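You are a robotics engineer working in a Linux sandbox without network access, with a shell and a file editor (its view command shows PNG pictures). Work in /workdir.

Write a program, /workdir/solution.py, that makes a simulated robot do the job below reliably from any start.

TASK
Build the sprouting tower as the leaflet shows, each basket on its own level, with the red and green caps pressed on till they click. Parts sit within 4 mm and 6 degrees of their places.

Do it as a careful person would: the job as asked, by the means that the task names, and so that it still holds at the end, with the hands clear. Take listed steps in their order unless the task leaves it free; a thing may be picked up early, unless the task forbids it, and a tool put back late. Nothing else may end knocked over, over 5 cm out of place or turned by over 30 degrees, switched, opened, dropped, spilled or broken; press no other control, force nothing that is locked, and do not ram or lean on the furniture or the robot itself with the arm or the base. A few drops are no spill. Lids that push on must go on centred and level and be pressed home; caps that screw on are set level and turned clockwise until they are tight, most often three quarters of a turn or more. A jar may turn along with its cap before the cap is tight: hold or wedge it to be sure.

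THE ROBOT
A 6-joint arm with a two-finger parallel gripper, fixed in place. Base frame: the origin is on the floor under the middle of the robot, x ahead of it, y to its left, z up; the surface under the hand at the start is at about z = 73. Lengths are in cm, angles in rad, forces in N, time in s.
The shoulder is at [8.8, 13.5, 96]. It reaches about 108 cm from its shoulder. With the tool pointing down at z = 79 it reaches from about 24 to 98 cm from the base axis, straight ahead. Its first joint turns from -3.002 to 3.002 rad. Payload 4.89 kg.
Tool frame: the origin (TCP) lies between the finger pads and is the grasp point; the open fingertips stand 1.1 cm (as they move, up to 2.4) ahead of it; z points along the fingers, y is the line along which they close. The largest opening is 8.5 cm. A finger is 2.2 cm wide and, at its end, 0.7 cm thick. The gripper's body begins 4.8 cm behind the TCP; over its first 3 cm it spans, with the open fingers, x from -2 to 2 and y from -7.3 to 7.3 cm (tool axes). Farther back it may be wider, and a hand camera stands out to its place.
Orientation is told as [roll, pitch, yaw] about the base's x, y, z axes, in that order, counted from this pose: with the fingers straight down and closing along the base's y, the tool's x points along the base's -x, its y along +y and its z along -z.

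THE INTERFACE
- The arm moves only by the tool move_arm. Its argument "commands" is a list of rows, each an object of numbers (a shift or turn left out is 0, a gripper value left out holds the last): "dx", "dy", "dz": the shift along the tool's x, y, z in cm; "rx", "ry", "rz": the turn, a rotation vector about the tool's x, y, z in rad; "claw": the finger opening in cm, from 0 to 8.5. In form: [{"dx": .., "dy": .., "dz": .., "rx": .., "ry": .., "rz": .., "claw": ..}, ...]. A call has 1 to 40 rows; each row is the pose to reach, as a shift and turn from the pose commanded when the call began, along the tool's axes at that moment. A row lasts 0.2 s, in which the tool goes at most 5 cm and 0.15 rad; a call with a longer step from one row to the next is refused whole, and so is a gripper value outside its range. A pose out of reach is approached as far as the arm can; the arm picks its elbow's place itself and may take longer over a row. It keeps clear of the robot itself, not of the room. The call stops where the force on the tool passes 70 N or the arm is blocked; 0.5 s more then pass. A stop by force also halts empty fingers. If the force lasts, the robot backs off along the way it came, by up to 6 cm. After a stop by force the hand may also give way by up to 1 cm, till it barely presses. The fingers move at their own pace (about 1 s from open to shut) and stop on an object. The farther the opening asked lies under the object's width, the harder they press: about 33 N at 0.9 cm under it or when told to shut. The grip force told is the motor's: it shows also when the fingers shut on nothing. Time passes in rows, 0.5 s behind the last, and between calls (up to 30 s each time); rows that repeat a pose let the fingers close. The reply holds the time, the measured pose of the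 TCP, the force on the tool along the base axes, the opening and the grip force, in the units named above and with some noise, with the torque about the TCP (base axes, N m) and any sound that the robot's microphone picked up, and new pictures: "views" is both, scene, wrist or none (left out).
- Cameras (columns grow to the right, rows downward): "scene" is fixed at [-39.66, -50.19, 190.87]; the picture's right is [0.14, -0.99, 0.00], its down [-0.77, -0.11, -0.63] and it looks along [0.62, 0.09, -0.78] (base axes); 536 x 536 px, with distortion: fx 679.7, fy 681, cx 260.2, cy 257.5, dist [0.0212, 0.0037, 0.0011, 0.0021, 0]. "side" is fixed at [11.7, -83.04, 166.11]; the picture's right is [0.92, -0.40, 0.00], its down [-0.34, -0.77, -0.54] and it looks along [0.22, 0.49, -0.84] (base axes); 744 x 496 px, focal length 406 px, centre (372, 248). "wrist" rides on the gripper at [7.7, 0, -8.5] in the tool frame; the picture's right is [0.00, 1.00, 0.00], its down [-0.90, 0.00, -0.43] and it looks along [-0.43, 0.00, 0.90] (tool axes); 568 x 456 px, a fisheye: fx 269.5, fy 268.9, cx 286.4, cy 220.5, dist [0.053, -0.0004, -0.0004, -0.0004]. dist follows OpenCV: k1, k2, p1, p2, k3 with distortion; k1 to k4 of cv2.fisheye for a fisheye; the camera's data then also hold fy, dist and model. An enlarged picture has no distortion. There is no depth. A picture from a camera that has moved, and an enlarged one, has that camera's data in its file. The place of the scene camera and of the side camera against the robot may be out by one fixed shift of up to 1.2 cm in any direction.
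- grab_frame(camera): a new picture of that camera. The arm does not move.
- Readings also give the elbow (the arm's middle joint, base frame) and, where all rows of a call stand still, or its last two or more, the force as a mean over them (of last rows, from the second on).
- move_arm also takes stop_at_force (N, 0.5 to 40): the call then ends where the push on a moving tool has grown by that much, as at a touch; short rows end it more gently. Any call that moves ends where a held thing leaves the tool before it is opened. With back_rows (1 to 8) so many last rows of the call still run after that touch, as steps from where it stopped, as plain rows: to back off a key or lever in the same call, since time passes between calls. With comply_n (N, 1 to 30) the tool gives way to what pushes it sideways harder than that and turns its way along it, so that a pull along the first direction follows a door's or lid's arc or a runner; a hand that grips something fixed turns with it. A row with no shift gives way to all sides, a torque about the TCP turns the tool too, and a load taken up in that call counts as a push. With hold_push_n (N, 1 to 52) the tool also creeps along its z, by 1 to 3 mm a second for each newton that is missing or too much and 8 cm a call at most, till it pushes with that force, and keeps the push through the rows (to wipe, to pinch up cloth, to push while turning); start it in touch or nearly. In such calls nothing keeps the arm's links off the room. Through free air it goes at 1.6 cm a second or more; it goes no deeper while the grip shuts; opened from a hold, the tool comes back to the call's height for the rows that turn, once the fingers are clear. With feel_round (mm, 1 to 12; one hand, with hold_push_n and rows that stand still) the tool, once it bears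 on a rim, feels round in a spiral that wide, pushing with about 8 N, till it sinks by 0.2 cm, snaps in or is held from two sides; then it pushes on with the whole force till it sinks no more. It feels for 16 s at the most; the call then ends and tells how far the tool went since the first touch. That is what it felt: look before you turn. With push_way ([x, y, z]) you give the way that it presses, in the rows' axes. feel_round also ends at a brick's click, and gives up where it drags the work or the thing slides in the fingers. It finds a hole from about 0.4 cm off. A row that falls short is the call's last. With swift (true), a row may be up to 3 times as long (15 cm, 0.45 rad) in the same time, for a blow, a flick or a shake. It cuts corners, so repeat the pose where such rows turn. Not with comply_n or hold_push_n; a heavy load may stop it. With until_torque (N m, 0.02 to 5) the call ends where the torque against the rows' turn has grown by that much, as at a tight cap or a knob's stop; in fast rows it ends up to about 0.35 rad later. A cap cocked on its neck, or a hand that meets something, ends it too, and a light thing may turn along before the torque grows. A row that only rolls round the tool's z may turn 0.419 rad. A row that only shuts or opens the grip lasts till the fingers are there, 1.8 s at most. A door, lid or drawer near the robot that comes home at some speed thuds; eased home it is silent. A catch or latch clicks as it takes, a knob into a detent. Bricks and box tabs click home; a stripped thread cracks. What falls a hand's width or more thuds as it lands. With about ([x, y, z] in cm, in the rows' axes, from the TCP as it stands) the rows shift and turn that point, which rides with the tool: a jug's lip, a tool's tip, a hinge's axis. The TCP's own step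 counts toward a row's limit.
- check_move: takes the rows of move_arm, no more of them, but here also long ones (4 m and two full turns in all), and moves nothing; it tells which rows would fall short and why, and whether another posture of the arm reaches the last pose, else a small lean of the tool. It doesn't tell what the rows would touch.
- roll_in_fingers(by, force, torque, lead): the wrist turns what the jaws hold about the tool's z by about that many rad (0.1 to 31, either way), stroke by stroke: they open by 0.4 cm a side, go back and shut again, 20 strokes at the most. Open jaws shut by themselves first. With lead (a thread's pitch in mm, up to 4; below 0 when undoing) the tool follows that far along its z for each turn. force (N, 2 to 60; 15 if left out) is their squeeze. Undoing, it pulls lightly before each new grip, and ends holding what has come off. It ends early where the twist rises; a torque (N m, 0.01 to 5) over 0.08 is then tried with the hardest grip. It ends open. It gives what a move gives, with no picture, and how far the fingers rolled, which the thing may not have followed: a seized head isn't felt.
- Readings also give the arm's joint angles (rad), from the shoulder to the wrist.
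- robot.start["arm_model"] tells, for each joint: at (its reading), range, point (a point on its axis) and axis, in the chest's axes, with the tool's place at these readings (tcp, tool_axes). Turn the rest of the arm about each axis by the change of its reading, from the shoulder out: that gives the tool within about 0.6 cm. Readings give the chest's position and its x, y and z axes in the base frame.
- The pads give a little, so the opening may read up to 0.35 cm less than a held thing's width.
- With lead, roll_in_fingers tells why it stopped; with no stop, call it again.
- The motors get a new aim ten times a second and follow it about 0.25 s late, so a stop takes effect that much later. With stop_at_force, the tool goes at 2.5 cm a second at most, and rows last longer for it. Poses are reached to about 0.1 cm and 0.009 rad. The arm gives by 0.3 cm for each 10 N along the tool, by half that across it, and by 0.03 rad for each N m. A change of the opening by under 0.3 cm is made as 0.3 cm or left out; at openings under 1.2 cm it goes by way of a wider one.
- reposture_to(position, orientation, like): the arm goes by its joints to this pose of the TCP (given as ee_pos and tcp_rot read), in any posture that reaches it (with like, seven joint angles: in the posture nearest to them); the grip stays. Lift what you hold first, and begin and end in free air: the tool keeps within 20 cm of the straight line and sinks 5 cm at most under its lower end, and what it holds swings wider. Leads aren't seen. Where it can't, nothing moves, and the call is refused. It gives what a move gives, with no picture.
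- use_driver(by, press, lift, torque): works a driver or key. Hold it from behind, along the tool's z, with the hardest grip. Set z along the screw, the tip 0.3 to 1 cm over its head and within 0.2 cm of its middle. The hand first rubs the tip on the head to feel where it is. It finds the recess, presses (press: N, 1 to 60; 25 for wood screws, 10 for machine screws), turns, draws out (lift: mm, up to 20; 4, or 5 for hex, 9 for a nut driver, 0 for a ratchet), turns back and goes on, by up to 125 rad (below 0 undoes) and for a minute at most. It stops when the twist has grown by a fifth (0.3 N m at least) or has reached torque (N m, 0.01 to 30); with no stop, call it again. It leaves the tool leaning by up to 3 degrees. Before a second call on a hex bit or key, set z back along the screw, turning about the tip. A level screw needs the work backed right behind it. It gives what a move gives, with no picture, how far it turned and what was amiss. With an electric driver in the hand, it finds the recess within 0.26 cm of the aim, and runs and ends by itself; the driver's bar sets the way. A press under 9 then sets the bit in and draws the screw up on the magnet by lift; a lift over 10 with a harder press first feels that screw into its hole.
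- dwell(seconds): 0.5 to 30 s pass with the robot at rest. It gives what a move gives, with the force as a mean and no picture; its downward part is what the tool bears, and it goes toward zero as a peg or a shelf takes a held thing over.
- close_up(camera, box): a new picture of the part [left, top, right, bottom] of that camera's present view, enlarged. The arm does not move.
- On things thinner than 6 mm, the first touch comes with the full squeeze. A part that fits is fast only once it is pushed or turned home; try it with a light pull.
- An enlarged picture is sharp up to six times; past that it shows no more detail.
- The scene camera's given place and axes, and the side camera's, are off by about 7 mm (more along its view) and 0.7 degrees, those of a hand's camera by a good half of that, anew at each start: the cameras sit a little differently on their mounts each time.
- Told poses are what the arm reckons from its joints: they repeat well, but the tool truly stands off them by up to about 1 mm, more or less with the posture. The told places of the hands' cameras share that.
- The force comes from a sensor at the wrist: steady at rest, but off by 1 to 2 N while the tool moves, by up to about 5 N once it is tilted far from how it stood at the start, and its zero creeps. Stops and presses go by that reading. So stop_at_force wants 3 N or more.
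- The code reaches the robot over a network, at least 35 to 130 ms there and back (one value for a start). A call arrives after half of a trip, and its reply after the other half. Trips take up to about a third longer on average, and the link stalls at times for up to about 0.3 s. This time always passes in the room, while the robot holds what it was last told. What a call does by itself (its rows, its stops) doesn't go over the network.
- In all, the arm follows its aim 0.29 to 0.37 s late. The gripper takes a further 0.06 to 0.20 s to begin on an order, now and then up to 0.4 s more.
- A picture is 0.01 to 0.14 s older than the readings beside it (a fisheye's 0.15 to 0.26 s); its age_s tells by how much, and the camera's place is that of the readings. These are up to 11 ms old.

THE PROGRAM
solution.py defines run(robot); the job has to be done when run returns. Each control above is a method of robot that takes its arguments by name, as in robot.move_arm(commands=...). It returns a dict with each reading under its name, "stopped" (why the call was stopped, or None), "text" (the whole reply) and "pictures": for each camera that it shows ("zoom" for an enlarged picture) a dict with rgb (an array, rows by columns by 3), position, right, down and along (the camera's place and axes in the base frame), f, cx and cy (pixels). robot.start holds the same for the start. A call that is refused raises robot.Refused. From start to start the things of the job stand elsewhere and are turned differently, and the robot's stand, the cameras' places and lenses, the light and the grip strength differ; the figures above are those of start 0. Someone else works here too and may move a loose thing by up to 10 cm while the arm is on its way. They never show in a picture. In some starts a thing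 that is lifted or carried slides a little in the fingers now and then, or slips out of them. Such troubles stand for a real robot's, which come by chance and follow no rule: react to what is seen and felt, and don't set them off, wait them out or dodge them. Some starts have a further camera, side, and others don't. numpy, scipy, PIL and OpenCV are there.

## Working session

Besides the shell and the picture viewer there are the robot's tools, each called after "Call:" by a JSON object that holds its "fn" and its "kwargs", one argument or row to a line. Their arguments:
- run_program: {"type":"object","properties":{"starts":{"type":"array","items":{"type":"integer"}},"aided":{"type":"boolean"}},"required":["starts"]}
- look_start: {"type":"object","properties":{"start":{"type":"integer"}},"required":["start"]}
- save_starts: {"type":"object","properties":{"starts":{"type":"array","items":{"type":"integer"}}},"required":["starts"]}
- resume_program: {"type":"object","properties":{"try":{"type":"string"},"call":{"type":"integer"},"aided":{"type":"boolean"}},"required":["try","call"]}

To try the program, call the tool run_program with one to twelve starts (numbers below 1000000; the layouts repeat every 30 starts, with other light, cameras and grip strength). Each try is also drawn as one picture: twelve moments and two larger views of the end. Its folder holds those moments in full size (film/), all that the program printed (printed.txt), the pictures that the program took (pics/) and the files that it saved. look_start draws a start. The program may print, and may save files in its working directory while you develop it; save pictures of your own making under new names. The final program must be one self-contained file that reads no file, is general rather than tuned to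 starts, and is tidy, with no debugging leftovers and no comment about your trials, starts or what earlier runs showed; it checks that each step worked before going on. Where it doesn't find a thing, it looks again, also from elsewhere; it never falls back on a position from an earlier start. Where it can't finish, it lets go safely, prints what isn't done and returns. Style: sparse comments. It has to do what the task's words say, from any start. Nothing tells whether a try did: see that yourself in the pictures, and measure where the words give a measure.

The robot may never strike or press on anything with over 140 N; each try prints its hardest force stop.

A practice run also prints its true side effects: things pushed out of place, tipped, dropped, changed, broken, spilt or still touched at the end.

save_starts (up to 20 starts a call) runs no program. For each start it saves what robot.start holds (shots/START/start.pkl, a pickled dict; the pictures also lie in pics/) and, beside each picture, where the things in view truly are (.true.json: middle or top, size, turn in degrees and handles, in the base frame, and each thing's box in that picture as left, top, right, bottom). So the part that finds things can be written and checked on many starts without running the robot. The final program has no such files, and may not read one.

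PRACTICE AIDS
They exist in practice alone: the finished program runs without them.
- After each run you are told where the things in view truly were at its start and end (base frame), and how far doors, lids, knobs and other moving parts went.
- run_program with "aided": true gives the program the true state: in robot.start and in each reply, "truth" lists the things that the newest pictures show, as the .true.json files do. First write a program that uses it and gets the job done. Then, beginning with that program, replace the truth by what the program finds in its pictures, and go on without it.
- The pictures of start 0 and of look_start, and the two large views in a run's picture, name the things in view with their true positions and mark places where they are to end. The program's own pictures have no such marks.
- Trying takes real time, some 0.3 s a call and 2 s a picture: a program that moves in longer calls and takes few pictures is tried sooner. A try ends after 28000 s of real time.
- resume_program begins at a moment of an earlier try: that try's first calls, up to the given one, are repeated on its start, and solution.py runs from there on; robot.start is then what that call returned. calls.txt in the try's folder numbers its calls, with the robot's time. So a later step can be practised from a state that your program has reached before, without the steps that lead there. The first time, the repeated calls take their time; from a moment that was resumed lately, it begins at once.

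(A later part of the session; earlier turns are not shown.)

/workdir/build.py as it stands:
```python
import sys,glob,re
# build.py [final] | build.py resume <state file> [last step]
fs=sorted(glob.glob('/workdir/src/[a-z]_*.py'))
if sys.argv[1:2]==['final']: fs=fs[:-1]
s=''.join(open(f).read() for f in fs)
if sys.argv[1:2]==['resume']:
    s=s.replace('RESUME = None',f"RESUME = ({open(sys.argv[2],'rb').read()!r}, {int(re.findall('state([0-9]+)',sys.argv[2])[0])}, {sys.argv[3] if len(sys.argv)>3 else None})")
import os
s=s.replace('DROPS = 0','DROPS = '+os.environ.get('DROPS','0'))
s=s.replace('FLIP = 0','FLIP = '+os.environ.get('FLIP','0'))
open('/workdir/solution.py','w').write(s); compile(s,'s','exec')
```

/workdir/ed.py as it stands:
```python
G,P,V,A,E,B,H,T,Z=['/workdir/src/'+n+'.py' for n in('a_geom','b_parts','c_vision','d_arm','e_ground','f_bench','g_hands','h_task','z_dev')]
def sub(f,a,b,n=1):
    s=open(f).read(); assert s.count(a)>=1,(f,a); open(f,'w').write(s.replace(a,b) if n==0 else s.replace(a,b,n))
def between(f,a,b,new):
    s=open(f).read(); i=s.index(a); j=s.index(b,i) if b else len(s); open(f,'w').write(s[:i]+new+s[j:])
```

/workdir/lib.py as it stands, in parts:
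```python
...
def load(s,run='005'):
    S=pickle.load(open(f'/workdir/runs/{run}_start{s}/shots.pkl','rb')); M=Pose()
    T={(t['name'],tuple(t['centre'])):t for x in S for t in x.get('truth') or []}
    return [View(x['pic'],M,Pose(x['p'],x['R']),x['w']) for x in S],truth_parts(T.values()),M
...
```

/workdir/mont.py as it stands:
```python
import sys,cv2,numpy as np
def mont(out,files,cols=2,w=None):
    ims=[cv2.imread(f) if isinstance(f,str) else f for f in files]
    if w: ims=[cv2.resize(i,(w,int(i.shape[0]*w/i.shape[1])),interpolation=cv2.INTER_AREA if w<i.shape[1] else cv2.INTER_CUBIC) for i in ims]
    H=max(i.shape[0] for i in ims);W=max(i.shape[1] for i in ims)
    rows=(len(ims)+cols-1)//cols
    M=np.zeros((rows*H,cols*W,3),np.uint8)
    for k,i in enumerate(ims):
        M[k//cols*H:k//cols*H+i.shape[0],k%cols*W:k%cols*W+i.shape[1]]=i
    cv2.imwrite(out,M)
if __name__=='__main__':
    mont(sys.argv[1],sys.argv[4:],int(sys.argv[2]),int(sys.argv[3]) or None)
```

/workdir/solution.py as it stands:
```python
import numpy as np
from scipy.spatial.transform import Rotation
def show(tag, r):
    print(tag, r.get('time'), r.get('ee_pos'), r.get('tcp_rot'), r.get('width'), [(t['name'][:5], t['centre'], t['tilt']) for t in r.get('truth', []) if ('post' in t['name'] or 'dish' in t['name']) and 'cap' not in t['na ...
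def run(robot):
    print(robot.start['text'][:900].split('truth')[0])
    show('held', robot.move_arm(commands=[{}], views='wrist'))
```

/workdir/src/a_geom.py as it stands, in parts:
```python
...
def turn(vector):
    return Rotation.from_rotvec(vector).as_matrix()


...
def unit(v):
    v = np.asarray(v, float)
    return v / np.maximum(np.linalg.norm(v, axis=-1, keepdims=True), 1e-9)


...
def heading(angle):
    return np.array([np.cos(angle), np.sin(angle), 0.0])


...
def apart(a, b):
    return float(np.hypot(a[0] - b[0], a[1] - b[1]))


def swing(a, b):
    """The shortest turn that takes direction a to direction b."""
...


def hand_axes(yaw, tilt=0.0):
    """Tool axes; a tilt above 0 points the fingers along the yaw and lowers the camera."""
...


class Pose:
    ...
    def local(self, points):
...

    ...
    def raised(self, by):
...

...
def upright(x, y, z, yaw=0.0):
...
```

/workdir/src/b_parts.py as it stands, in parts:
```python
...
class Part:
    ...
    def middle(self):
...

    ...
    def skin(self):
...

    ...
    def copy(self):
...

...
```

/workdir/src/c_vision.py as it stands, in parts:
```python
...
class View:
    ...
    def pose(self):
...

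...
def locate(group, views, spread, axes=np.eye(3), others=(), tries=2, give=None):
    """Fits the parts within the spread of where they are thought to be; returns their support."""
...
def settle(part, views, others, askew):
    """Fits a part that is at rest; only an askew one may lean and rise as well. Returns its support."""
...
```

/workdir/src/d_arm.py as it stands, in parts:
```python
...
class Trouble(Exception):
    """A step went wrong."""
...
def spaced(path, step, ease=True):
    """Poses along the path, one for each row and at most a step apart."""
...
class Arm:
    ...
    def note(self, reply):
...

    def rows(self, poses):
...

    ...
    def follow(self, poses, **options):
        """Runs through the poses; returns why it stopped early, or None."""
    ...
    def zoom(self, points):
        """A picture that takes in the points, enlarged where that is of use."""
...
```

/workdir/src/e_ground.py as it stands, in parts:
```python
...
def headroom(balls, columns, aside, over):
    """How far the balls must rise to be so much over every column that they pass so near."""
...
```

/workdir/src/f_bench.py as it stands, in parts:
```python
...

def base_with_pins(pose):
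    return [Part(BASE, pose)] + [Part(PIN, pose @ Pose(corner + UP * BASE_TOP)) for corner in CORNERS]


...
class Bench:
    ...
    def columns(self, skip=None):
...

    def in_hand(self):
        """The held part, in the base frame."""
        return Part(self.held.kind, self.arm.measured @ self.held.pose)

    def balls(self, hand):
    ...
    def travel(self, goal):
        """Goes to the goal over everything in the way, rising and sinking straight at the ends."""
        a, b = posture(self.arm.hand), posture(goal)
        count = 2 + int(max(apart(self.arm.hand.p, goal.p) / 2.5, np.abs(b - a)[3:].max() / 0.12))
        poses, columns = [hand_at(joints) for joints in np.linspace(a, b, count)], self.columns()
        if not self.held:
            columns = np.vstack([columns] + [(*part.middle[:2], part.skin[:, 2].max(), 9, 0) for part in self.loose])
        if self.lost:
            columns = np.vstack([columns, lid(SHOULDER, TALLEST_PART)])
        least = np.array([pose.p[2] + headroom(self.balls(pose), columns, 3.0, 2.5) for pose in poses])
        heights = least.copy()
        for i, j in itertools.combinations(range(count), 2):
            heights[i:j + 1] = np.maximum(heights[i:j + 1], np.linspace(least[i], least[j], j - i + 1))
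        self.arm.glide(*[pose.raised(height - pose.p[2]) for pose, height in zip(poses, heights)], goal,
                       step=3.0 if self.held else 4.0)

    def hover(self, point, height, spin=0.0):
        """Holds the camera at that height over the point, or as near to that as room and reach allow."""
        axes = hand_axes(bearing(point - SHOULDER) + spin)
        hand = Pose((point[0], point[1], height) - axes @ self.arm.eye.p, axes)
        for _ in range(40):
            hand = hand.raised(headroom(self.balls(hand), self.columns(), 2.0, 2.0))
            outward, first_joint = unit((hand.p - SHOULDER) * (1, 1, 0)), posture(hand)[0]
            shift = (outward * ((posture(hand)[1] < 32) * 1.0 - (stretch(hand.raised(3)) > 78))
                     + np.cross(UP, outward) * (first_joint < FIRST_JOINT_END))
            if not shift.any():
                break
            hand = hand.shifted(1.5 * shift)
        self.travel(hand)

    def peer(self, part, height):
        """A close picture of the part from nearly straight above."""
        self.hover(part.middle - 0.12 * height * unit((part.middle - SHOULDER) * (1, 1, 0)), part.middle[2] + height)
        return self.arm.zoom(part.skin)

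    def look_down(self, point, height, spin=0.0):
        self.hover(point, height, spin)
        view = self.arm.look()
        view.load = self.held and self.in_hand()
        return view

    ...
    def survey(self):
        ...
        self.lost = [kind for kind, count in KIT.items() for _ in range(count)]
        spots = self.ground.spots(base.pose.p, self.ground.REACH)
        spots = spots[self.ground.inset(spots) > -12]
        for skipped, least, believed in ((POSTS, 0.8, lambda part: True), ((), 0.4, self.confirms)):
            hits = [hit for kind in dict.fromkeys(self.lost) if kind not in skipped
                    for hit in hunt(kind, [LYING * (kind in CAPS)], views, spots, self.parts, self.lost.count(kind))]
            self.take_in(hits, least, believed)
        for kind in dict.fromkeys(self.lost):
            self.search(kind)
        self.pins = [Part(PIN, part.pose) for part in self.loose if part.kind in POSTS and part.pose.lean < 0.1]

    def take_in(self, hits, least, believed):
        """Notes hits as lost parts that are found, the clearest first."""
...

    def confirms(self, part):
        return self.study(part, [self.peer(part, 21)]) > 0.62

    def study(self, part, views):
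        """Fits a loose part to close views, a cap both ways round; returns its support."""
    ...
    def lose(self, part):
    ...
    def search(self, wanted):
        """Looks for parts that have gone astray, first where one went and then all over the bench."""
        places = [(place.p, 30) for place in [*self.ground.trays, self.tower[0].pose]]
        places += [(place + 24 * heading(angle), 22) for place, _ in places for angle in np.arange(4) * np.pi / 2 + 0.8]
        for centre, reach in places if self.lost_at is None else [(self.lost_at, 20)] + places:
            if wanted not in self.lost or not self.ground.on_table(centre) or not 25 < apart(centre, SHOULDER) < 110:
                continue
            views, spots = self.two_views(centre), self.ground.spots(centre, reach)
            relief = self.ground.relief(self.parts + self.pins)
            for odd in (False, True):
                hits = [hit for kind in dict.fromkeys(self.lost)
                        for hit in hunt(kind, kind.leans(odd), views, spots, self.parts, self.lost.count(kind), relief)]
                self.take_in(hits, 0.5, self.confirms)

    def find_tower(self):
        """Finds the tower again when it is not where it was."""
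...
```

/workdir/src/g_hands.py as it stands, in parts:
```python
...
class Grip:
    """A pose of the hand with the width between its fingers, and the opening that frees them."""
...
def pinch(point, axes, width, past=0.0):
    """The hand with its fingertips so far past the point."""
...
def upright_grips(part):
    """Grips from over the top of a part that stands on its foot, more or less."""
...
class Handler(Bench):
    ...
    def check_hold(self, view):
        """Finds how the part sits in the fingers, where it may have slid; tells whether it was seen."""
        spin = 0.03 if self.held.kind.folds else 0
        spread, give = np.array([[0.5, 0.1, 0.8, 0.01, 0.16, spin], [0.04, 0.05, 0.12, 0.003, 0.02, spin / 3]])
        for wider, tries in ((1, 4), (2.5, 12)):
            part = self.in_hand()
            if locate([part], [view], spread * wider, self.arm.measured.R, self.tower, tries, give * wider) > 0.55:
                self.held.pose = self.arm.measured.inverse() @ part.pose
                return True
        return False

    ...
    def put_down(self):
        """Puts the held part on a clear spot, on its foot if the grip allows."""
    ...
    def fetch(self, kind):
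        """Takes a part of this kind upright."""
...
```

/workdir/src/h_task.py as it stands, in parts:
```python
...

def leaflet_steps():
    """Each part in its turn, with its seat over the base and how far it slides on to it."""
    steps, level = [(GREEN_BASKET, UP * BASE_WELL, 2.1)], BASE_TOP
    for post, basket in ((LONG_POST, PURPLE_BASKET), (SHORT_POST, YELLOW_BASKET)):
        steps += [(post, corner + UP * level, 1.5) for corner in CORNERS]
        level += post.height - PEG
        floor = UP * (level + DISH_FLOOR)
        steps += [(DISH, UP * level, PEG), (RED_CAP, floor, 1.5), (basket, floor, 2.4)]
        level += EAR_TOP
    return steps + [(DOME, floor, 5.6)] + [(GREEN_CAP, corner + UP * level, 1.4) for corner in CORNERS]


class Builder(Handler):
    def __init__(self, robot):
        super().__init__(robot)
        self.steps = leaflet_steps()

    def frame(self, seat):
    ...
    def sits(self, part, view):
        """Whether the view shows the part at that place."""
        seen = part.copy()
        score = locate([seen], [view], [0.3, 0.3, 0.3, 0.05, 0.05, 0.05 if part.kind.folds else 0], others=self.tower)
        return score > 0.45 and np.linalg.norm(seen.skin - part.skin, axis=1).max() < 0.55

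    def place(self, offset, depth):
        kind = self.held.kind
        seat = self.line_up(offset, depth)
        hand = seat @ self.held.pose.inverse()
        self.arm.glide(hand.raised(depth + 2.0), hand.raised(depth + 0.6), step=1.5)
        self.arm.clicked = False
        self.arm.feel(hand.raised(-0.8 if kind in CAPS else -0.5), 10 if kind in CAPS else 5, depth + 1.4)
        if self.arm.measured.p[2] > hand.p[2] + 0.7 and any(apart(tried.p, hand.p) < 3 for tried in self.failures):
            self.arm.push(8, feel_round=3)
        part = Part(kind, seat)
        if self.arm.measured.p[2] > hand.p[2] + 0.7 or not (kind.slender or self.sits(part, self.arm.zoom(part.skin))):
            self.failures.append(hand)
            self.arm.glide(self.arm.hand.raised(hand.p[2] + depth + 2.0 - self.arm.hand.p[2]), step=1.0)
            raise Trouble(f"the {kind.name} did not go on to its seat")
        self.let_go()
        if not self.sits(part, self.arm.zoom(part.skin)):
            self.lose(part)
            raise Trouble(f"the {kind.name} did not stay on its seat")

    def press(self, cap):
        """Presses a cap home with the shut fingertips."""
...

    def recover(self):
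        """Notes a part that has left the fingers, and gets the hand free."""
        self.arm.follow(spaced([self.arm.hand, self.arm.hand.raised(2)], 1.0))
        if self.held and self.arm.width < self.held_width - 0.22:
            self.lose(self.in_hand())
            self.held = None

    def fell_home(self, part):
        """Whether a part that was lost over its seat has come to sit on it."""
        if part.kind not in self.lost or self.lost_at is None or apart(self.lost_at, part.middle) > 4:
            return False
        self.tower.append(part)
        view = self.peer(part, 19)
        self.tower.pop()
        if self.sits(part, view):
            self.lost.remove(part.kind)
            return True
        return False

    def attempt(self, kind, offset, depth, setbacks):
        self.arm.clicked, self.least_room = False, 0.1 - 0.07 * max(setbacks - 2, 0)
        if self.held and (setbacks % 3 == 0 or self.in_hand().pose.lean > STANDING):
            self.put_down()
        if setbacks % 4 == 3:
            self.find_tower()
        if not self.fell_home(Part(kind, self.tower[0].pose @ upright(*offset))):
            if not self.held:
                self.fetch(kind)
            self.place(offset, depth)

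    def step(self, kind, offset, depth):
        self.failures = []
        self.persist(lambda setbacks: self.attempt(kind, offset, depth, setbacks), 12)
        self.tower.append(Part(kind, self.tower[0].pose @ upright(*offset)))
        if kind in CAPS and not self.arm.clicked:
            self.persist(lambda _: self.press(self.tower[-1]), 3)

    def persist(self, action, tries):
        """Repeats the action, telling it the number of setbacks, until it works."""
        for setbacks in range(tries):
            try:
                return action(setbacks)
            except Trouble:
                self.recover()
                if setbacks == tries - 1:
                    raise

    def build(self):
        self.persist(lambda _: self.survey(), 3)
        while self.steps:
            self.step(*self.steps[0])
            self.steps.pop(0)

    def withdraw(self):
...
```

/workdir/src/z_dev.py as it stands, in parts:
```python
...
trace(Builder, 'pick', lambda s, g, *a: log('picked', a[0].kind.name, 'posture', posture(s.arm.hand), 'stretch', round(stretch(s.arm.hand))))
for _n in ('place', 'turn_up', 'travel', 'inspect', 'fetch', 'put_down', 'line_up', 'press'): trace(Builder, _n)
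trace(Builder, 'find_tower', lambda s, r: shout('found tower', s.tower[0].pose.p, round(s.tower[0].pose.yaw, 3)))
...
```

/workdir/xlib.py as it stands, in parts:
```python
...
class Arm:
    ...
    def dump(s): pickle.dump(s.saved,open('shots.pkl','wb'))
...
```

Call:
{"fn": "resume_program", "kwargs": {
  "try": "runs/022_start34",
  "call": 238,
  "aided": true
}}

```text
start 34: the program ran to its end; ended at 452 s after 1 calls; force stops 0; side effects: none; picture: runs/024_start34/film.png
truly, at the start (base frame, cm): sprouting tower base middle [61.8, -28.5, 75.3], turned 54.0 degrees; wheatgrass basket middle [44.4, -69.2, 76.3], turned 120.0 degrees; long post middle [70.5, -9.2, 79.1], turned -132.0 degrees; long post middle [74.5, -12.9, 79.1], turned -132.0 degrees; long post middle [74.2, -5.1, 79.1], turned -132.0 degrees; sprouting dish middle [86.9, 0.2, 74.6], turned -132.0 degrees; red cabbage basket middle [46.6, -39.6, 76.3], turned 118.0 degrees; short post middle [105.2, -9.8, 78.0], turned -132.0 degrees; short post middle [101.1, -6.1, 78.0], turned -132.0 degrees; short post middle [101.5, -13.8, 78.0], turned -132.0 degrees; sprouting dish middle [89.2, -19.5, 74.6], turned -132.0 degrees; wheat grain basket middle [55.8, -58.6, 76.3], turned -6.0 degrees; clear dome middle [32.3, -50.6, 77.7], turned -145.0 degrees; siphon cap middle [54.5, -44.9, 74.4], turned -144.0 degrees; siphon cap middle [47.4, -51.9, 74.4], turned 56.0 degrees; post cap middle [44.9, -56.3, 74.5], turned -114.0 degrees
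truly, at the end (base frame, cm): sprouting tower base middle [61.8, -28.5, 75.3], turned 54.0 degrees; wheatgrass basket middle [61.9, -28.4, 77.2], turned 122.0 degrees; long post middle [68.3, -25.5, 81.8], turned 177.0 degrees; long post middle [61.2, -35.5, 81.8], turned -108.0 degrees; long post middle [56.1, -24.4, 81.8], turned -135.0 degrees; sprouting dish middle [61.8, -29.8, 86.1], turned 175.0 degrees; red cabbage basket middle [61.9, -28.5, 88.2], turned 127.0 degrees; short post middle [105.2, -9.8, 78.0], turned -132.0 degrees; short post middle [68.3, -25.5, 90.5], turned 162.0 degrees; short post middle [57.4, -24.0, 91.0], turned 8.0 degrees; sprouting dish middle [89.2, -19.5, 74.6], turned -132.0 degrees; wheat grain basket middle [55.8, -58.6, 76.3], turned -6.0 degrees; clear dome middle [32.3, -50.6, 77.7], turned -145.0 degrees; siphon cap middle [47.4, -51.9, 74.4], turned 56.0 degrees; post cap middle [44.9, -56.3, 74.5], turned -114.0 degrees; post cap middle [36.9, -42.7, 74.5], turned -6.0 degrees
time: 451.4
ee_pos: [55.76, -24.32, 99.24]
tcp_rot: [-0.003, -0.342, -0.091]
force: [0.5, 0.0, 0.0]
mean force: [0.5, -0.17, 0.14]
wrist_torque: [0.0, 0.08, -0.01]
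width: 2.84
finger_force: 0.2
joint angles: [-0.798, 0.047, 0.0, 2.032, 2.346, 1.354, -0.675]
elbow: [7.9, -0.92, 138.49]
joints allow a turn about the tool's z of: [3.665, -2.269]
chest position: [0.01, 0.0, 95.99]
chest axes: [[1.0, 0.0, 0.0], [0.0, 1.0, 0.0], [0.0, 0.0, 1.0]]
held 452.4 [55.76, -24.32, 99.23] [-0.003, -0.342, -0.091] 2.84 [('long ', [68.3, -25.5, 81.8], 0), ('long ', [61.2, -35.5, 81.8], 0), ('long ', [56.1, -24.4, 81.8], 0), ('sprou', [61.8, -29.8, 86.1], 0), ('short', [68.3, -25.5, 90.5], 0), ('short', [57.4, -24.0, 91.0], 19)]
```

```bash
cd /workdir; cat > probe.txt <<'EOF'

def show(tag, r):
    print(tag, r.get('time'), r.get('ee_pos'), r.get('tcp_rot'), r.get('width'), [(t['name'][:5], t['centre'], t['tilt'], t['yaw']) for t in r.get('truth', []) if ('short post' in t['name']) and t['centre'][0] < 60])
def run(robot):
    arm = Arm.__new__(Arm); arm.robot = robot; arm.clicked = False; arm.note(robot.start); arm.hand = arm.measured
    poses = spaced([arm.hand, arm.hand.raised(7.43)], STEP)[:COUNT]
    print([round(p.p[2], 2) for p in poses])
    show('up', robot.move_arm(commands=arm.rows(poses + poses[-1:] * 2), views='wrist'))
EOF
(cat src/[a-d]_*.py; sed 's/STEP/2.0/; s/COUNT/40/' probe.txt) > solution.py
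```

```text
(no output)
```

Call:
{"fn": "resume_program", "kwargs": {
  "try": "runs/022_start34",
  "call": 237,
  "aided": true
}}

```text
start 34: the program ran to its end; ended at 451 s after 1 calls; force stops 0; side effects: none; picture: runs/025_start34/film.png
truly, at the start (base frame, cm): sprouting tower base middle [61.8, -28.5, 75.3], turned 54.0 degrees; wheatgrass basket middle [44.4, -69.2, 76.3], turned 120.0 degrees; long post middle [70.5, -9.2, 79.1], turned -132.0 degrees; long post middle [74.5, -12.9, 79.1], turned -132.0 degrees; long post middle [74.2, -5.1, 79.1], turned -132.0 degrees; sprouting dish middle [86.9, 0.2, 74.6], turned -132.0 degrees; red cabbage basket middle [46.6, -39.6, 76.3], turned 118.0 degrees; short post middle [105.2, -9.8, 78.0], turned -132.0 degrees; short post middle [101.1, -6.1, 78.0], turned -132.0 degrees; short post middle [101.5, -13.8, 78.0], turned -132.0 degrees; sprouting dish middle [89.2, -19.5, 74.6], turned -132.0 degrees; wheat grain basket middle [55.8, -58.6, 76.3], turned -6.0 degrees; clear dome middle [32.3, -50.6, 77.7], turned -145.0 degrees; siphon cap middle [54.5, -44.9, 74.4], turned -144.0 degrees; siphon cap middle [47.4, -51.9, 74.4], turned 56.0 degrees; post cap middle [44.9, -56.3, 74.5], turned -114.0 degrees
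truly, at the end (base frame, cm): sprouting tower base middle [61.8, -28.5, 75.3], turned 54.0 degrees; wheatgrass basket middle [61.9, -28.4, 77.2], turned 122.0 degrees; long post middle [68.3, -25.5, 81.8], turned 177.0 degrees; long post middle [61.2, -35.5, 81.8], turned -108.0 degrees; long post middle [56.1, -24.4, 81.8], turned -135.0 degrees; sprouting dish middle [61.8, -29.8, 86.1], turned 175.0 degrees; red cabbage basket middle [61.9, -28.5, 88.2], turned 127.0 degrees; short post middle [105.2, -9.8, 78.0], turned -132.0 degrees; short post middle [68.3, -25.5, 90.5], turned 162.0 degrees; short post middle [57.4, -24.0, 91.0], turned 8.0 degrees; sprouting dish middle [89.2, -19.5, 74.6], turned -132.0 degrees; wheat grain basket middle [55.8, -58.6, 76.3], turned -6.0 degrees; clear dome middle [32.3, -50.6, 77.7], turned -145.0 degrees; siphon cap middle [47.4, -51.9, 74.4], turned 56.0 degrees; post cap middle [44.9, -56.3, 74.5], turned -114.0 degrees; post cap middle [36.9, -42.7, 74.5], turned -6.0 degrees
[np.float64(92.33), np.float64(93.39), np.float64(94.91), np.float64(96.42), np.float64(97.94), np.float64(98.85), np.float64(99.23)]
up 451.4 [55.78, -24.31, 99.25] [-0.003, -0.342, -0.091] 2.84 [('short', [57.4, -24.0, 91.0], 19, 8.0)]
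```

```bash
cd /workdir; (cat src/[a-d]_*.py; sed 's/STEP/2.0/; s/COUNT/3/' probe.txt) > solution.py
```

```text
(no output)
```

Call:
{"fn": "resume_program", "kwargs": {
  "try": "runs/022_start34",
  "call": 237,
  "aided": true
}}

```text
start 34: the program ran to its end; ended at 451 s after 1 calls; force stops 0; side effects: none; picture: runs/026_start34/film.png
truly, at the start (base frame, cm): sprouting tower base middle [61.8, -28.5, 75.3], turned 54.0 degrees; wheatgrass basket middle [44.4, -69.2, 76.3], turned 120.0 degrees; long post middle [70.5, -9.2, 79.1], turned -132.0 degrees; long post middle [74.5, -12.9, 79.1], turned -132.0 degrees; long post middle [74.2, -5.1, 79.1], turned -132.0 degrees; sprouting dish middle [86.9, 0.2, 74.6], turned -132.0 degrees; red cabbage basket middle [46.6, -39.6, 76.3], turned 118.0 degrees; short post middle [105.2, -9.8, 78.0], turned -132.0 degrees; short post middle [101.1, -6.1, 78.0], turned -132.0 degrees; short post middle [101.5, -13.8, 78.0], turned -132.0 degrees; sprouting dish middle [89.2, -19.5, 74.6], turned -132.0 degrees; wheat grain basket middle [55.8, -58.6, 76.3], turned -6.0 degrees; clear dome middle [32.3, -50.6, 77.7], turned -145.0 degrees; siphon cap middle [54.5, -44.9, 74.4], turned -144.0 degrees; siphon cap middle [47.4, -51.9, 74.4], turned 56.0 degrees; post cap middle [44.9, -56.3, 74.5], turned -114.0 degrees
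truly, at the end (base frame, cm): sprouting tower base middle [61.8, -28.5, 75.3], turned 54.0 degrees; wheatgrass basket middle [61.9, -28.4, 77.2], turned 122.0 degrees; long post middle [68.3, -25.5, 81.8], turned 177.0 degrees; long post middle [61.2, -35.5, 81.8], turned -108.0 degrees; long post middle [56.1, -24.4, 81.8], turned -135.0 degrees; sprouting dish middle [61.8, -29.8, 86.1], turned 175.0 degrees; red cabbage basket middle [61.9, -28.5, 88.2], turned 127.0 degrees; short post middle [105.2, -9.8, 78.0], turned -132.0 degrees; short post middle [68.3, -25.5, 90.5], turned 162.0 degrees; short post middle [57.4, -24.0, 91.0], turned 8.0 degrees; sprouting dish middle [89.2, -19.5, 74.6], turned -132.0 degrees; wheat grain basket middle [55.8, -58.6, 76.3], turned -6.0 degrees; clear dome middle [32.3, -50.6, 77.7], turned -145.0 degrees; siphon cap middle [47.4, -51.9, 74.4], turned 56.0 degrees; post cap middle [44.9, -56.3, 74.5], turned -114.0 degrees; post cap middle [36.9, -42.7, 74.5], turned -6.0 degrees
[np.float64(92.33), np.float64(93.39), np.float64(94.91)]
up 450.6 [55.77, -24.3, 94.88] [-0.003, -0.342, -0.091] 2.84 [('short', [57.4, -24.0, 91.0], 19, 8.0)]
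```

```bash
cd /workdir; (cat src/[a-d]_*.py; cat <<'EOF'

def show(tag, r):
    print(tag, r.get('time'), r.get('ee_pos'), r.get('width'), [(t['name'][:5], t['centre'], t['tilt'], t['yaw']) for t in r.get('truth', []) if ('short post' in t['name']) and t['centre'][0] < 60])
def run(robot):
    show('now', robot.grab_frame(camera='wrist'))
    show('still', robot.move_arm(commands=[{}] * 3, views='wrist'))
    show('still', robot.move_arm(commands=[{}] * 3, views='wrist'))
EOF
) > solution.py
```

```text
(no output)
```

Call:
{"fn": "resume_program", "kwargs": {
  "try": "runs/022_start34",
  "call": 237,
  "aided": true
}}

```text
start 34: the program ran to its end; ended at 452 s after 3 calls; force stops 0; side effects: none; picture: runs/027_start34/film.png
truly, at the start (base frame, cm): sprouting tower base middle [61.8, -28.5, 75.3], turned 54.0 degrees; wheatgrass basket middle [44.4, -69.2, 76.3], turned 120.0 degrees; long post middle [70.5, -9.2, 79.1], turned -132.0 degrees; long post middle [74.5, -12.9, 79.1], turned -132.0 degrees; long post middle [74.2, -5.1, 79.1], turned -132.0 degrees; sprouting dish middle [86.9, 0.2, 74.6], turned -132.0 degrees; red cabbage basket middle [46.6, -39.6, 76.3], turned 118.0 degrees; short post middle [105.2, -9.8, 78.0], turned -132.0 degrees; short post middle [101.1, -6.1, 78.0], turned -132.0 degrees; short post middle [101.5, -13.8, 78.0], turned -132.0 degrees; sprouting dish middle [89.2, -19.5, 74.6], turned -132.0 degrees; wheat grain basket middle [55.8, -58.6, 76.3], turned -6.0 degrees; clear dome middle [32.3, -50.6, 77.7], turned -145.0 degrees; siphon cap middle [54.5, -44.9, 74.4], turned -144.0 degrees; siphon cap middle [47.4, -51.9, 74.4], turned 56.0 degrees; post cap middle [44.9, -56.3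, 74.5], turned -114.0 degrees
truly, at the end (base frame, cm): sprouting tower base middle [61.8, -28.5, 75.3], turned 54.0 degrees; wheatgrass basket middle [61.9, -28.4, 77.2], turned 122.0 degrees; long post middle [68.3, -25.5, 81.8], turned 177.0 degrees; long post middle [61.2, -35.5, 81.8], turned -108.0 degrees; long post middle [56.1, -24.4, 81.8], turned -135.0 degrees; sprouting dish middle [61.8, -29.8, 86.1], turned 175.0 degrees; red cabbage basket middle [61.9, -28.5, 88.2], turned 127.0 degrees; short post middle [105.2, -9.8, 78.0], turned -132.0 degrees; short post middle [68.3, -25.5, 90.5], turned 162.0 degrees; short post middle [57.4, -24.0, 91.0], turned 8.0 degrees; sprouting dish middle [89.2, -19.5, 74.6], turned -132.0 degrees; wheat grain basket middle [55.8, -58.6, 76.3], turned -6.0 degrees; clear dome middle [32.3, -50.6, 77.7], turned -145.0 degrees; siphon cap middle [47.4, -51.9, 74.4], turned 56.0 degrees; post cap middle [44.9, -56.3, 74.5], turned -114.0 degrees; post cap middle [36.9, -42.7, 74.5], turned -6.0 degrees
now None None None [('short', [57.4, -24.0, 91.0], 19, 8.0)]
still 450.3 [55.77, -24.32, 91.8] 2.84 [('short', [57.4, -24.0, 91.0], 19, 8.0)]
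still 451.7 [55.76, -24.32, 91.8] 2.84 [('short', [57.4, -24.0, 91.0], 19, 8.0)]
```

```bash
cd /workdir; grep -H "fit sits" runs/0{18,19,20,21,22}_start*/log.txt | sed -E 's/runs\/([0-9a-z_]+)\/log.txt:\[([0-9]+)\]  fit sits ([a-z ]+) 1 ([0-9.]+).*/\4 \3 \1 \2/' | sort -n | head -24; grep -H "fit sits long" runs/0{18,22}_start*/log.txt | sed -E 's/.* 1 ([0-9.]+) .*/\1/' | sort -n | tr '\n' ' '; cat lib.py | head -40
```

```text
0.10 dish 022_start34 451
0.11 dish 022_start34 397
0.13 dish 022_start34 485
0.14 dish 022_start34 610
0.16 dish 022_start34 424
0.17 dish 022_start34 458
0.17 dish 022_start34 553
0.18 dish 022_start34 618
0.20 dish 022_start34 427
0.20 dish 022_start34 482
0.20 dish 022_start34 556
0.21 short post 022_start34 239
0.22 dish 022_start34 400
0.22 dish 022_start34 687
0.34 dish 022_start34 649
0.40 short post 022_start34 242
0.45 dish 022_start34 646
0.66 red cap 022_start34 180
0.68 long post 018_start16 92
0.68 red cap 022_start19 283
0.69 red cap 018_start14 158
0.69 red cap 022_start18 191
0.69 red cap 022_start18 341
0.69 red cap 022_start19 159
0.68 0.73 0.74 0.75 0.76 0.76 0.78 0.78 0.79 0.79 0.80 0.81 0.82 0.82 0.82 0.86 0.87 0.91 0.91 0.95 0.95 0.95 0.95 0.95 import glob,pickle,time,sys
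for f in sorted(glob.glob('/workdir/src/[a-y]_*.py')): exec(compile(open(f).read(),f,'exec'))
from mont import mont
np.set_printoptions(precision=2,suppress=True,linewidth=200)
NAMES={'sprouting tower base':BASE,'sprouting dish':DISH,'long post':LONG_POST,'short post':SHORT_POST,'wheatgrass basket':GREEN_BASKET,'red cabbage basket':PURPLE_BASKET,'wheat grain basket':YELLOW_BASKET,'clear dome':DOME,'siphon cap':RED_CAP,'post cap':GREEN_CAP}
def truth_parts(truth):
    out=[]
    for t in truth:
        k=NAMES.get(t['name']); 
        if k is None: continue
        c=np.array(t['centre']); yaw=np.radians(t['yaw']+90)
        if t['tilt']>45:
            R=turn(UP*yaw)@turn([0,np.pi/2,0]); out.append(Part(k,Pose(c-R[:,2]*k.height/2,R)))
        else:
            if k is DISH: c=c-1.4*heading(yaw)
            out.append(Part(k,upright(c[0],c[1],c[2]-k.height/2 if k is not BASE else 73,yaw)))
    return out
def load(s,run='005'):
    S=pickle.load(open(f'/workdir/runs/{run}_start{s}/shots.pkl','rb')); M=Pose()
    T={(t['name'],tuple(t['centre'])):t for x in S for t in x.get('truth') or []}
    return [View(x['pic'],M,Pose(x['p'],x['R']),x['w']) for x in S],truth_parts(T.values()),M
STARTS=[0,1,3,4,7,10,13,16,17,18,2,12]
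def draw(view,parts,k=1,others=None,col=(0,255,0)):
    im=cv2.resize((255*(np.clip(view.image[...,::-1],0,255)/255)**.7).astype(np.uint8),None,fx=k,fy=k,interpolation=cv2.INTER_CUBIC)
    for p in parts:
        pts,n,o=visible_edges(p,view,parts if others is None else others)[:3]; px=view.pixels(pts); s=view.sees(pts,px)
        for (u,v),oo in zip(px[s],o[s]): cv2.circle(im,(int((u+.5)*k),int((v+.5)*k)),1 if k>1 else 0,(0,0,255) if oo else (255,128,0),-1 if k>1 else 1)
    return im

import json
from PIL import Image
def runviews(run):
    out={}
    with open(f'/workdir/runs/{run}/views.pkl','rb') as f:
        while True:
            try: r=pickle.load(f)
            except EOFError: break
            out[r[0]]=r
    return out
def runview(run,call,V={}):
```

```bash
cd /workdir; grep -H "fit sits" runs/*/log.txt | grep -v 022_start34 | sed -E 's/runs\/([0-9a-z_]+)\/log.txt:\[([0-9]+)\]  fit sits ([a-z ]+) 1 ([0-9.]+).*/\4 \3 \1 \2/' | sort -n | awk '$1<0.66' | head -30; for k in check_hold study; do echo $k; grep -H "fit $k" runs/0{18,22}*/log.txt | grep -v 022_start34 | sed -E "s/runs\/([0-9a-z_]+)\/log.txt:\[([0-9]+)\]  fit $k ([a-z ]+) 1 ([0-9.]+).*/\4 \3 \1 \2/" | sort -n | head -14; done; tail -12 lib.py
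```

```text
0.02 red cap 012_start8 215
0.03 long post 014_start13 71
0.11 dish 017_start13 286
0.14 dish 014_start13 285
0.21 dome 014_start12 457
0.28 dome 016_start12 458
0.39 red cap 010_start2 245
0.45 short post 008_start1 382
0.46 long post 010_start1 104
0.53 long post 010_start2 79
0.56 long post 010_start2 98
0.56 red cap 010_start2 253
0.57 long post 010_start1 85
0.59 long post 010_start2 60
0.60 short post 010_start1 311
0.64 long post 010_start3 62
0.65 short post 010_start2 317
check_hold
0.58 long post 018_start15 97
0.59 long post 018_start16 70
0.59 short post 022_start36 236
0.60 green cap 018_start17 362
0.61 green cap 022_start36 491
0.61 red cap 022_start19 262
0.62 long post 018_start16 63
0.62 long post 018_start16 87
0.63 green cap 022_start18 422
0.63 red cap 018_start14 138
0.63 red cap 022_start18 171
0.64 green cap 022_start19 427
0.64 long post 018_start14 80
0.65 green cap 022_start36 450
study
0.00 red cap 022_start36 274
0.00 red cap 022_start36 274
0.00 red cap 022_start36 274
0.09 dish 022_start18 109
0.09 dish 022_start18 109
0.31 green cap 018_start16 382
0.32 green cap 018_start14 386
0.32 green cap 018_start16 382
0.45 green cap 018_start14 2355
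0.45 green cap 018_start16 382
0.46 green cap 018_start14 2439
0.46 green cap 022_start36 437
0.47 green cap 018_start14 1079
0.47 green cap 018_start14 386
def runview(run,call,V={}):
    if run not in V: V[run]=runviews(run)
    _,p,R,w,mp,mR=V[run][call]
    fs=sorted(glob.glob(f'/workdir/runs/{run}/pics/*_[zw]*.png'),key=lambda f:int(f.split('/')[-1].split('_')[0]))
    f=fs[len(fs)-len(V[run])+sorted(V[run]).index(call)]
    j=json.load(open(f[:-4]+'.json')); j['rgb']=np.array(Image.open(f).convert('RGB'))
    return View(j,Pose(mp,mR),Pose(p,R),w)

def take_stock(wanted,views,spots,others):
    b=Bench.__new__(Bench); b.lost=list(wanted); b.loose=[]; b.tower=list(others)
    for least in (.8,.4): b.take_in([h for k in dict.fromkeys(b.lost) for h in hunt(k,[LYING*(k in CAPS)],views,spots,b.parts,b.lost.count(k))],least,lambda p:True)
    return b.loose
```

```bash
cd /workdir; cp -r src src_bak_$(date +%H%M); python - <<'EOF'
from ed import *
# hover and travel keep over what may rest on the tower
sub(B,'''    def in_hand(self):''','''    def hazards(self):
        """The columns, and one more over the tower for lost parts that may rest on it."""
        if not self.lost or self.lost_at is None:
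            return self.columns()
        top = max(part.skin[:, 2].max() for part in self.tower) + max(kind.height for kind in self.lost)
        return np.vstack([self.columns(), (*self.tower[0].pose.p[:2], top - 1, BASE.radius + 3, 0)])

    def in_hand(self):''')
sub(B,"np.linspace(a, b, count)], self.columns()","np.linspace(a, b, count)], self.hazards()")
sub(B,"headroom(self.balls(hand), self.columns(), 2.0, 2.0)","headroom(self.balls(hand), self.hazards(), 2.0, 2.0)")
between(B,'    def peer(','    def look_down','''    def peer(self, part, height, slant=0.0):
        """A close picture of the part from above; with a slant, from the side that shows more of its length."""
        outward, axis = unit((part.middle - SHOULDER) * (1, 1, 0)), part.pose.axis
        aside = np.cross(UP, outward)
        aside *= np.copysign(slant, aside @ axis * axis[2])
        self.hover(part.middle - height * (0.12 * outward + aside), part.middle[2] + height)
        return self.arm.zoom(part.skin)

''')
sub(B,'''    def confirms(self, part):
        return self.study(part, [self.peer(part, 21)]) > 0.62
''','''    def confirms(self, part, slants=(0,)):
        """Whether close looks bear the part out. One from above alone may take a dish's ear for a post."""
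        views = []
        for slant in slants:
            views.insert(0, self.peer(part, 21, slant))
            if self.study(part, views) < 0.62:
                return False
        return True
''')
sub(B,"self.take_in(hits, 0.5, self.confirms)","self.take_in(hits, 0.5, lambda part: self.confirms(part, SLANTS))")
sub(B,"def base_with_pins","SLANTS = (0, 0.45)\n\n\ndef base_with_pins")
sub(H,"for wider, tries in ((1, 4), (2.5, 12)):","for wider, tries, least in ((1, 4, 0.55), (2.5, 12, 0.48)):")
sub(H,"give * wider) > 0.55:","give * wider) > least:")
sub(T,"        self.steps = leaflet_steps()\n","        self.steps, self.shaken = leaflet_steps(), False\n")
between(T,'        seen = part.copy()\n','    def place','''        seen, others = part.copy(), [other for other in self.tower if other is not part]
        score = locate([seen], [view], [0.3, 0.3, 0.3, 0.05, 0.05, 0.05 if part.kind.folds else 0], others=others)
        return score > 0.5 and np.linalg.norm(seen.skin - part.skin, axis=1).max() < 0.55

''')
between(T,'    def recover','    def persist','''    def recover(self):
        """Notes a part that has left the fingers, and gets the hand free."""
        self.shaken = True
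        self.arm.follow(spaced([self.arm.hand, self.arm.hand.raised(2)], 1.0))
        if self.held and self.arm.width < self.held_width - 0.22:
            self.lose(self.in_hand())
            self.held = None

    def fell_home(self, part):
        """Whether a part that was lost over its seat sits on it. A post that leans there is noted as loose."""
        if part.kind not in self.lost or self.lost_at is None or apart(self.lost_at, part.middle) > 4:
            return False
        view = self.peer(part, 19, 0.45 * (part.kind in POSTS))
        if self.sits(part, view):
            self.lost.remove(part.kind)
            return True
        if part.kind in POSTS:
            trials = [Part(part.kind, Pose(part.pose(0.5 * UP), turn(0.3 * heading(yaw)))) for yaw in YAWS[::3]]
            hits = [(settle(trial, [view], self.tower, True), trial) for trial in trials]
            self.take_in(hits, 0.5, lambda trial: self.confirms(trial, SLANTS))
        return False

    def check_posts(self):
        """After a setback, makes sure that the posts that stand free are still on their pegs."""
        base = self.tower[0].pose
        if not self.shaken or any(apart(part.middle, base.p) < 11 and not part.kind.slender for part in self.loose):
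            return
        for post in list(itertools.takewhile(lambda part: part.kind in POSTS, reversed(self.tower))):
            if not any(self.sits(post, self.peer(post, 19, slant)) for slant in SLANTS[::-1]):
                self.tower.remove(post)
                self.steps.insert(0, (post.kind, base.local(post.pose.p), POST_DEPTH))
                self.lose(post)
                raise Trouble(f"a {post.kind.name} has left its peg")
        self.shaken = False

    def attempt(self, setbacks):
        """Puts the next part on its seat."""
        kind, offset, depth = self.steps[0]
        self.arm.clicked, self.least_room = False, 0.1 - 0.07 * max(setbacks - 2, 0)
        if self.held and (setbacks % 3 == 0 or self.in_hand().pose.lean > STANDING):
            self.put_down()
        if setbacks % 4 == 3:
            self.find_tower()
        if self.held or not self.fell_home(Part(kind, self.tower[0].pose @ upright(*offset))):
            if not self.held:
                self.search(kind)
                self.check_posts()
                self.fetch(kind)
            self.place(offset, depth)

    def step(self):
        self.failures = []
        self.persist(self.attempt, 12)
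        kind, offset, _ = self.steps[0]
        self.tower.append(Part(kind, self.tower[0].pose @ upright(*offset)))
        if kind in CAPS and not self.arm.clicked:
            self.persist(lambda _: self.press(self.tower[-1]), 3)
        self.steps.pop(0)

''')
sub(T,'''        while self.steps:
            self.step(*self.steps[0])
            self.steps.pop(0)
''','''        for _ in range(2 * len(self.steps)):
            self.step()
            if not self.steps:
                return
        raise Trouble("the posts do not stay on")
''')
sub(T,"def leaflet_steps","POST_DEPTH = 1.5\n\n\ndef leaflet_steps")
sub(T,"corner + UP * level, 1.5)","corner + UP * level, POST_DEPTH)")
sub(H,'''        self.search(kind)
''','')
sub(Z,"'line_up', 'press')","'line_up', 'press', 'check_posts')")
EOF
grep -n "def peer" -A8 src/f_bench.py
```

```text
78:    def peer(self, part, height, slant=0.0):
79-        """A close picture of the part from above; with a slant, from the side that shows more of its length."""
80-        outward, axis = unit((part.middle - SHOULDER) * (1, 1, 0)), part.pose.axis
81-        aside = np.cross(UP, outward)
82-        aside *= np.copysign(slant, aside @ axis * axis[2])
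83-        self.hover(part.middle - height * (0.12 * outward + aside), part.middle[2] + height)
84-        return self.arm.zoom(part.skin)
85-
86-    def look_down(self, point, height, spin=0.0):
```

```bash
cd /workdir; python - <<'EOF'
from ed import *
between(H,'def upright_grips','def turning_grips','''def upright_grips(part):
    """Grips from over the top of a part that stands on its foot, more or less."""
    kind, pose = part.kind, part.pose
    along, behind = swing(UP, pose.axis), (kind.height - kind.nip) * (pose.lean > 0.12)
    if kind is DISH:
        return [Grip(pinch(pose(DISH_WALL * heading(side) + UP * kind.nip), pose.R @ hand_axes(side + flip), kind.width),
                     kind.width, 2 - spare, spare, behind)
                for side in np.pi * np.array([1 / 3, 1, 5 / 3]) for flip in (-LYING, LYING) for spare in (1.6, 1.0)]
    tilts, price = ((0, 0.2, 0.35, 0.5, -0.25), 5) if kind in POSTS else ((0, -0.15, 0.15, -0.3, 0.3), 14)
    return [Grip(pinch(pose(UP * (kind.nip + 1.2)), along @ hand_axes(yaw, tilt), kind.width, 1.2),
                 kind.width, price * abs(tilt), behind=behind)
            for yaw in YAWS for tilt in tilts]


''')
EOF
cat lost.py; python lost.py 022_start34 0222 239 "short post" 56.18 -24.36
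```

```text
import pickle,sys,numpy as np
# lost.py run state call kind x y  : state with the (nearest-to-shoulder) part of that kind lost
run,st,call,kind,x,y=sys.argv[1:7]
d=pickle.load(open(f'runs/{run}/state{int(st):04d}.pkl','rb'))
i=min((k for k,p in enumerate(d['loose']) if p[0]==kind),key=lambda k:np.hypot(*(d['loose'][k][1][:2]-(6,0))))
d['loose'].pop(i); d['lost'].append(kind); d['lost_at']=np.array([float(x),float(y),85.])
f=f'runs/{run}/state{int(call):04d}.pkl'; pickle.dump(d,open(f,'wb'))
import os; os.system(f'python build.py resume {f} {len(d["tower"])-3}')
```

```bash
cd /workdir; python - <<'EOF'
import pickle
d=pickle.load(open('runs/022_start34/state0239.pkl','rb')); print([(n,p.round(1)) for n,p,_ in d['loose'] if 'post' in n], d['lost'])
d=pickle.load(open('runs/022_start34/state0222.pkl','rb'))
import numpy as np
i=[k for k,p in enumerate(d['loose']) if p[0]=='short post' and abs(p[1][1]+13.9)<1][0]
d['loose'].pop(i); d['lost'].append('short post'); d['lost_at']=np.array([56.18,-24.36,90.5]); pickle.dump(d,open('runs/022_start34/state0239.pkl','wb'))
EOF
python build.py resume runs/022_start34/state0239.pkl
```

```text
[('short post', array([105.3,  -9.8,  73.5]))] ['short post']
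```

Call:
{"fn": "resume_program", "kwargs": {
  "try": "runs/022_start34",
  "call": 239
}}

```text
start 34: the program ran to its end; ended at 1088 s after 368 calls; force stops 0; side effects: none; picture: runs/028_start34/film.png
truly, at the start (base frame, cm): sprouting tower base middle [61.8, -28.5, 75.3], turned 54.0 degrees; wheatgrass basket middle [44.4, -69.2, 76.3], turned 120.0 degrees; long post middle [70.5, -9.2, 79.1], turned -132.0 degrees; long post middle [74.5, -12.9, 79.1], turned -132.0 degrees; long post middle [74.2, -5.1, 79.1], turned -132.0 degrees; sprouting dish middle [86.9, 0.2, 74.6], turned -132.0 degrees; red cabbage basket middle [46.6, -39.6, 76.3], turned 118.0 degrees; short post middle [105.2, -9.8, 78.0], turned -132.0 degrees; short post middle [101.1, -6.1, 78.0], turned -132.0 degrees; short post middle [101.5, -13.8, 78.0], turned -132.0 degrees; sprouting dish middle [89.2, -19.5, 74.6], turned -132.0 degrees; wheat grain basket middle [55.8, -58.6, 76.3], turned -6.0 degrees; clear dome middle [32.3, -50.6, 77.7], turned -145.0 degrees; siphon cap middle [54.5, -44.9, 74.4], turned -144.0 degrees; siphon cap middle [47.4, -51.9, 74.4], turned 56.0 degrees; post cap middle [44.9, -56.3, 74.5], turned -114.0 degrees
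truly, at the end (base frame, cm): sprouting tower base middle [61.8, -28.5, 75.3], turned 54.0 degrees; wheatgrass basket middle [61.9, -28.4, 77.2], turned 122.0 degrees; long post middle [68.3, -25.5, 81.8], turned 177.0 degrees; long post middle [61.2, -35.5, 81.8], turned -108.0 degrees; long post middle [56.1, -24.4, 81.8], turned -135.0 degrees; sprouting dish middle [61.8, -29.8, 86.1], turned 175.0 degrees; red cabbage basket middle [61.9, -28.5, 88.2], turned 127.0 degrees; short post middle [61.2, -35.6, 90.5], turned -78.0 degrees; short post middle [68.3, -25.5, 90.5], turned 162.0 degrees; short post middle [56.1, -24.4, 90.5], turned 2.0 degrees; sprouting dish middle [61.7, -29.8, 93.7], turned 175.0 degrees; wheat grain basket middle [61.8, -28.4, 95.8], turned -10.0 degrees; clear dome middle [61.9, -28.4, 97.2], turned -135.0 degrees; post cap middle [61.2, -35.6, 94.8], turned 20.0 degrees; post cap middle [68.3, -25.5, 94.8], turned 109.0 degrees; post cap middle [56.1, -24.4, 94.8], turned -117.0 degrees
[246] took in [('short post', [57.5, -24.0, 90.6], 0.3)]
[312] TROUBLE in pick the fingers missed the red cap
[315] lost red cap [ 47.52 -51.85  74.4 ]
[315] TROUBLE in inspect the red cap is not where it was
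[324] took in [('red cap', [40.9, -52.4, 74.4], 1.6)]
[375] TROUBLE in pick the arm stopped on its way: stopped in row 3: the held thing left the tool; the commanded 
[376] lost yellow basket [ 55.84 -58.57  81.29]
[384] took in [('yellow basket', [55.8, -58.5, 76.3], 0.0)]
[450] TROUBLE in travel the arm stopped on its way: stopped in row 7: the held thing left the tool; the commanded 
[451] lost green cap [ 45.16 -48.2   90.16]
[459] took in [('green cap', [40.1, -48.7, 74.5], 1.6)]
real 635 steps done 17
```

```bash
cd /workdir; cp runs/022_start34/state0239.pkl runs/022_start34/state0245.pkl; python build.py resume runs/022_start34/state0245.pkl 11
```

```text
(no output)
```

Call:
{"fn": "resume_program", "kwargs": {
  "try": "runs/022_start34",
  "call": 245
}}

```text
start 34: the program ran to its end; ended at 944 s after 229 calls; force stops 0; side effects: none; picture: runs/029_start34/film.png
truly, at the start (base frame, cm): sprouting tower base middle [61.8, -28.5, 75.3], turned 54.0 degrees; wheatgrass basket middle [44.4, -69.2, 76.3], turned 120.0 degrees; long post middle [70.5, -9.2, 79.1], turned -132.0 degrees; long post middle [74.5, -12.9, 79.1], turned -132.0 degrees; long post middle [74.2, -5.1, 79.1], turned -132.0 degrees; sprouting dish middle [86.9, 0.2, 74.6], turned -132.0 degrees; red cabbage basket middle [46.6, -39.6, 76.3], turned 118.0 degrees; short post middle [105.2, -9.8, 78.0], turned -132.0 degrees; short post middle [101.1, -6.1, 78.0], turned -132.0 degrees; short post middle [101.5, -13.8, 78.0], turned -132.0 degrees; sprouting dish middle [89.2, -19.5, 74.6], turned -132.0 degrees; wheat grain basket middle [55.8, -58.6, 76.3], turned -6.0 degrees; clear dome middle [32.3, -50.6, 77.7], turned -145.0 degrees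; siphon cap middle [54.5, -44.9, 74.4], turned -144.0 degrees; siphon cap middle [47.4, -51.9, 74.4], turned 56.0 degrees; post cap middle [44.9, -56.3, 74.5], turned -114.0 degrees
truly, at the end (base frame, cm): sprouting tower base middle [61.8, -28.5, 75.3], turned 54.0 degrees; wheatgrass basket middle [61.9, -28.4, 77.2], turned 122.0 degrees; long post middle [68.3, -25.5, 81.8], turned -153.0 degrees; long post middle [61.1, -35.5, 81.8], turned -129.0 degrees; long post middle [56.1, -24.3, 81.8], turned -126.0 degrees; sprouting dish middle [61.7, -29.7, 86.1], turned 174.0 degrees; red cabbage basket middle [61.6, -28.3, 88.2], turned 123.0 degrees; short post middle [56.1, -24.3, 90.5], turned -153.0 degrees; short post middle [61.1, -35.5, 90.5], turned -170.0 degrees; short post middle [68.3, -25.6, 90.5], turned 49.0 degrees; sprouting dish middle [61.7, -29.7, 93.7], turned 174.0 degrees; wheat grain basket middle [55.8, -58.6, 76.3], turned -6.0 degrees; clear dome middle [32.3, -50.6, 77.7], turned -145.0 degrees; siphon cap middle [47.4, -51.9, 74.4], turned 56.0 degrees; post cap middle [44.9, -56.3, 74.5], turned -114.0 degrees; post cap middle [36.9, -42.7, 74.5], turned -6.0 degrees
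[300] took in [('short post', [68.6, -7.3, 74.4], 1.6)]
[319] TROUBLE in pick the short post cannot be taken
[326] lost short post [ 68.27 -25.6   90.5 ]
[326] TROUBLE in check_posts a short post has left its peg
[341] took in [('short post', [72.9, -38.1, 73.9], 1.6)]
[345] TROUBLE in pick the short post cannot be taken
[350] found tower [ 61.82 -28.46  73.  ] 0.423
[354] TROUBLE in pick the short post cannot be taken
real 465 steps done 11
```

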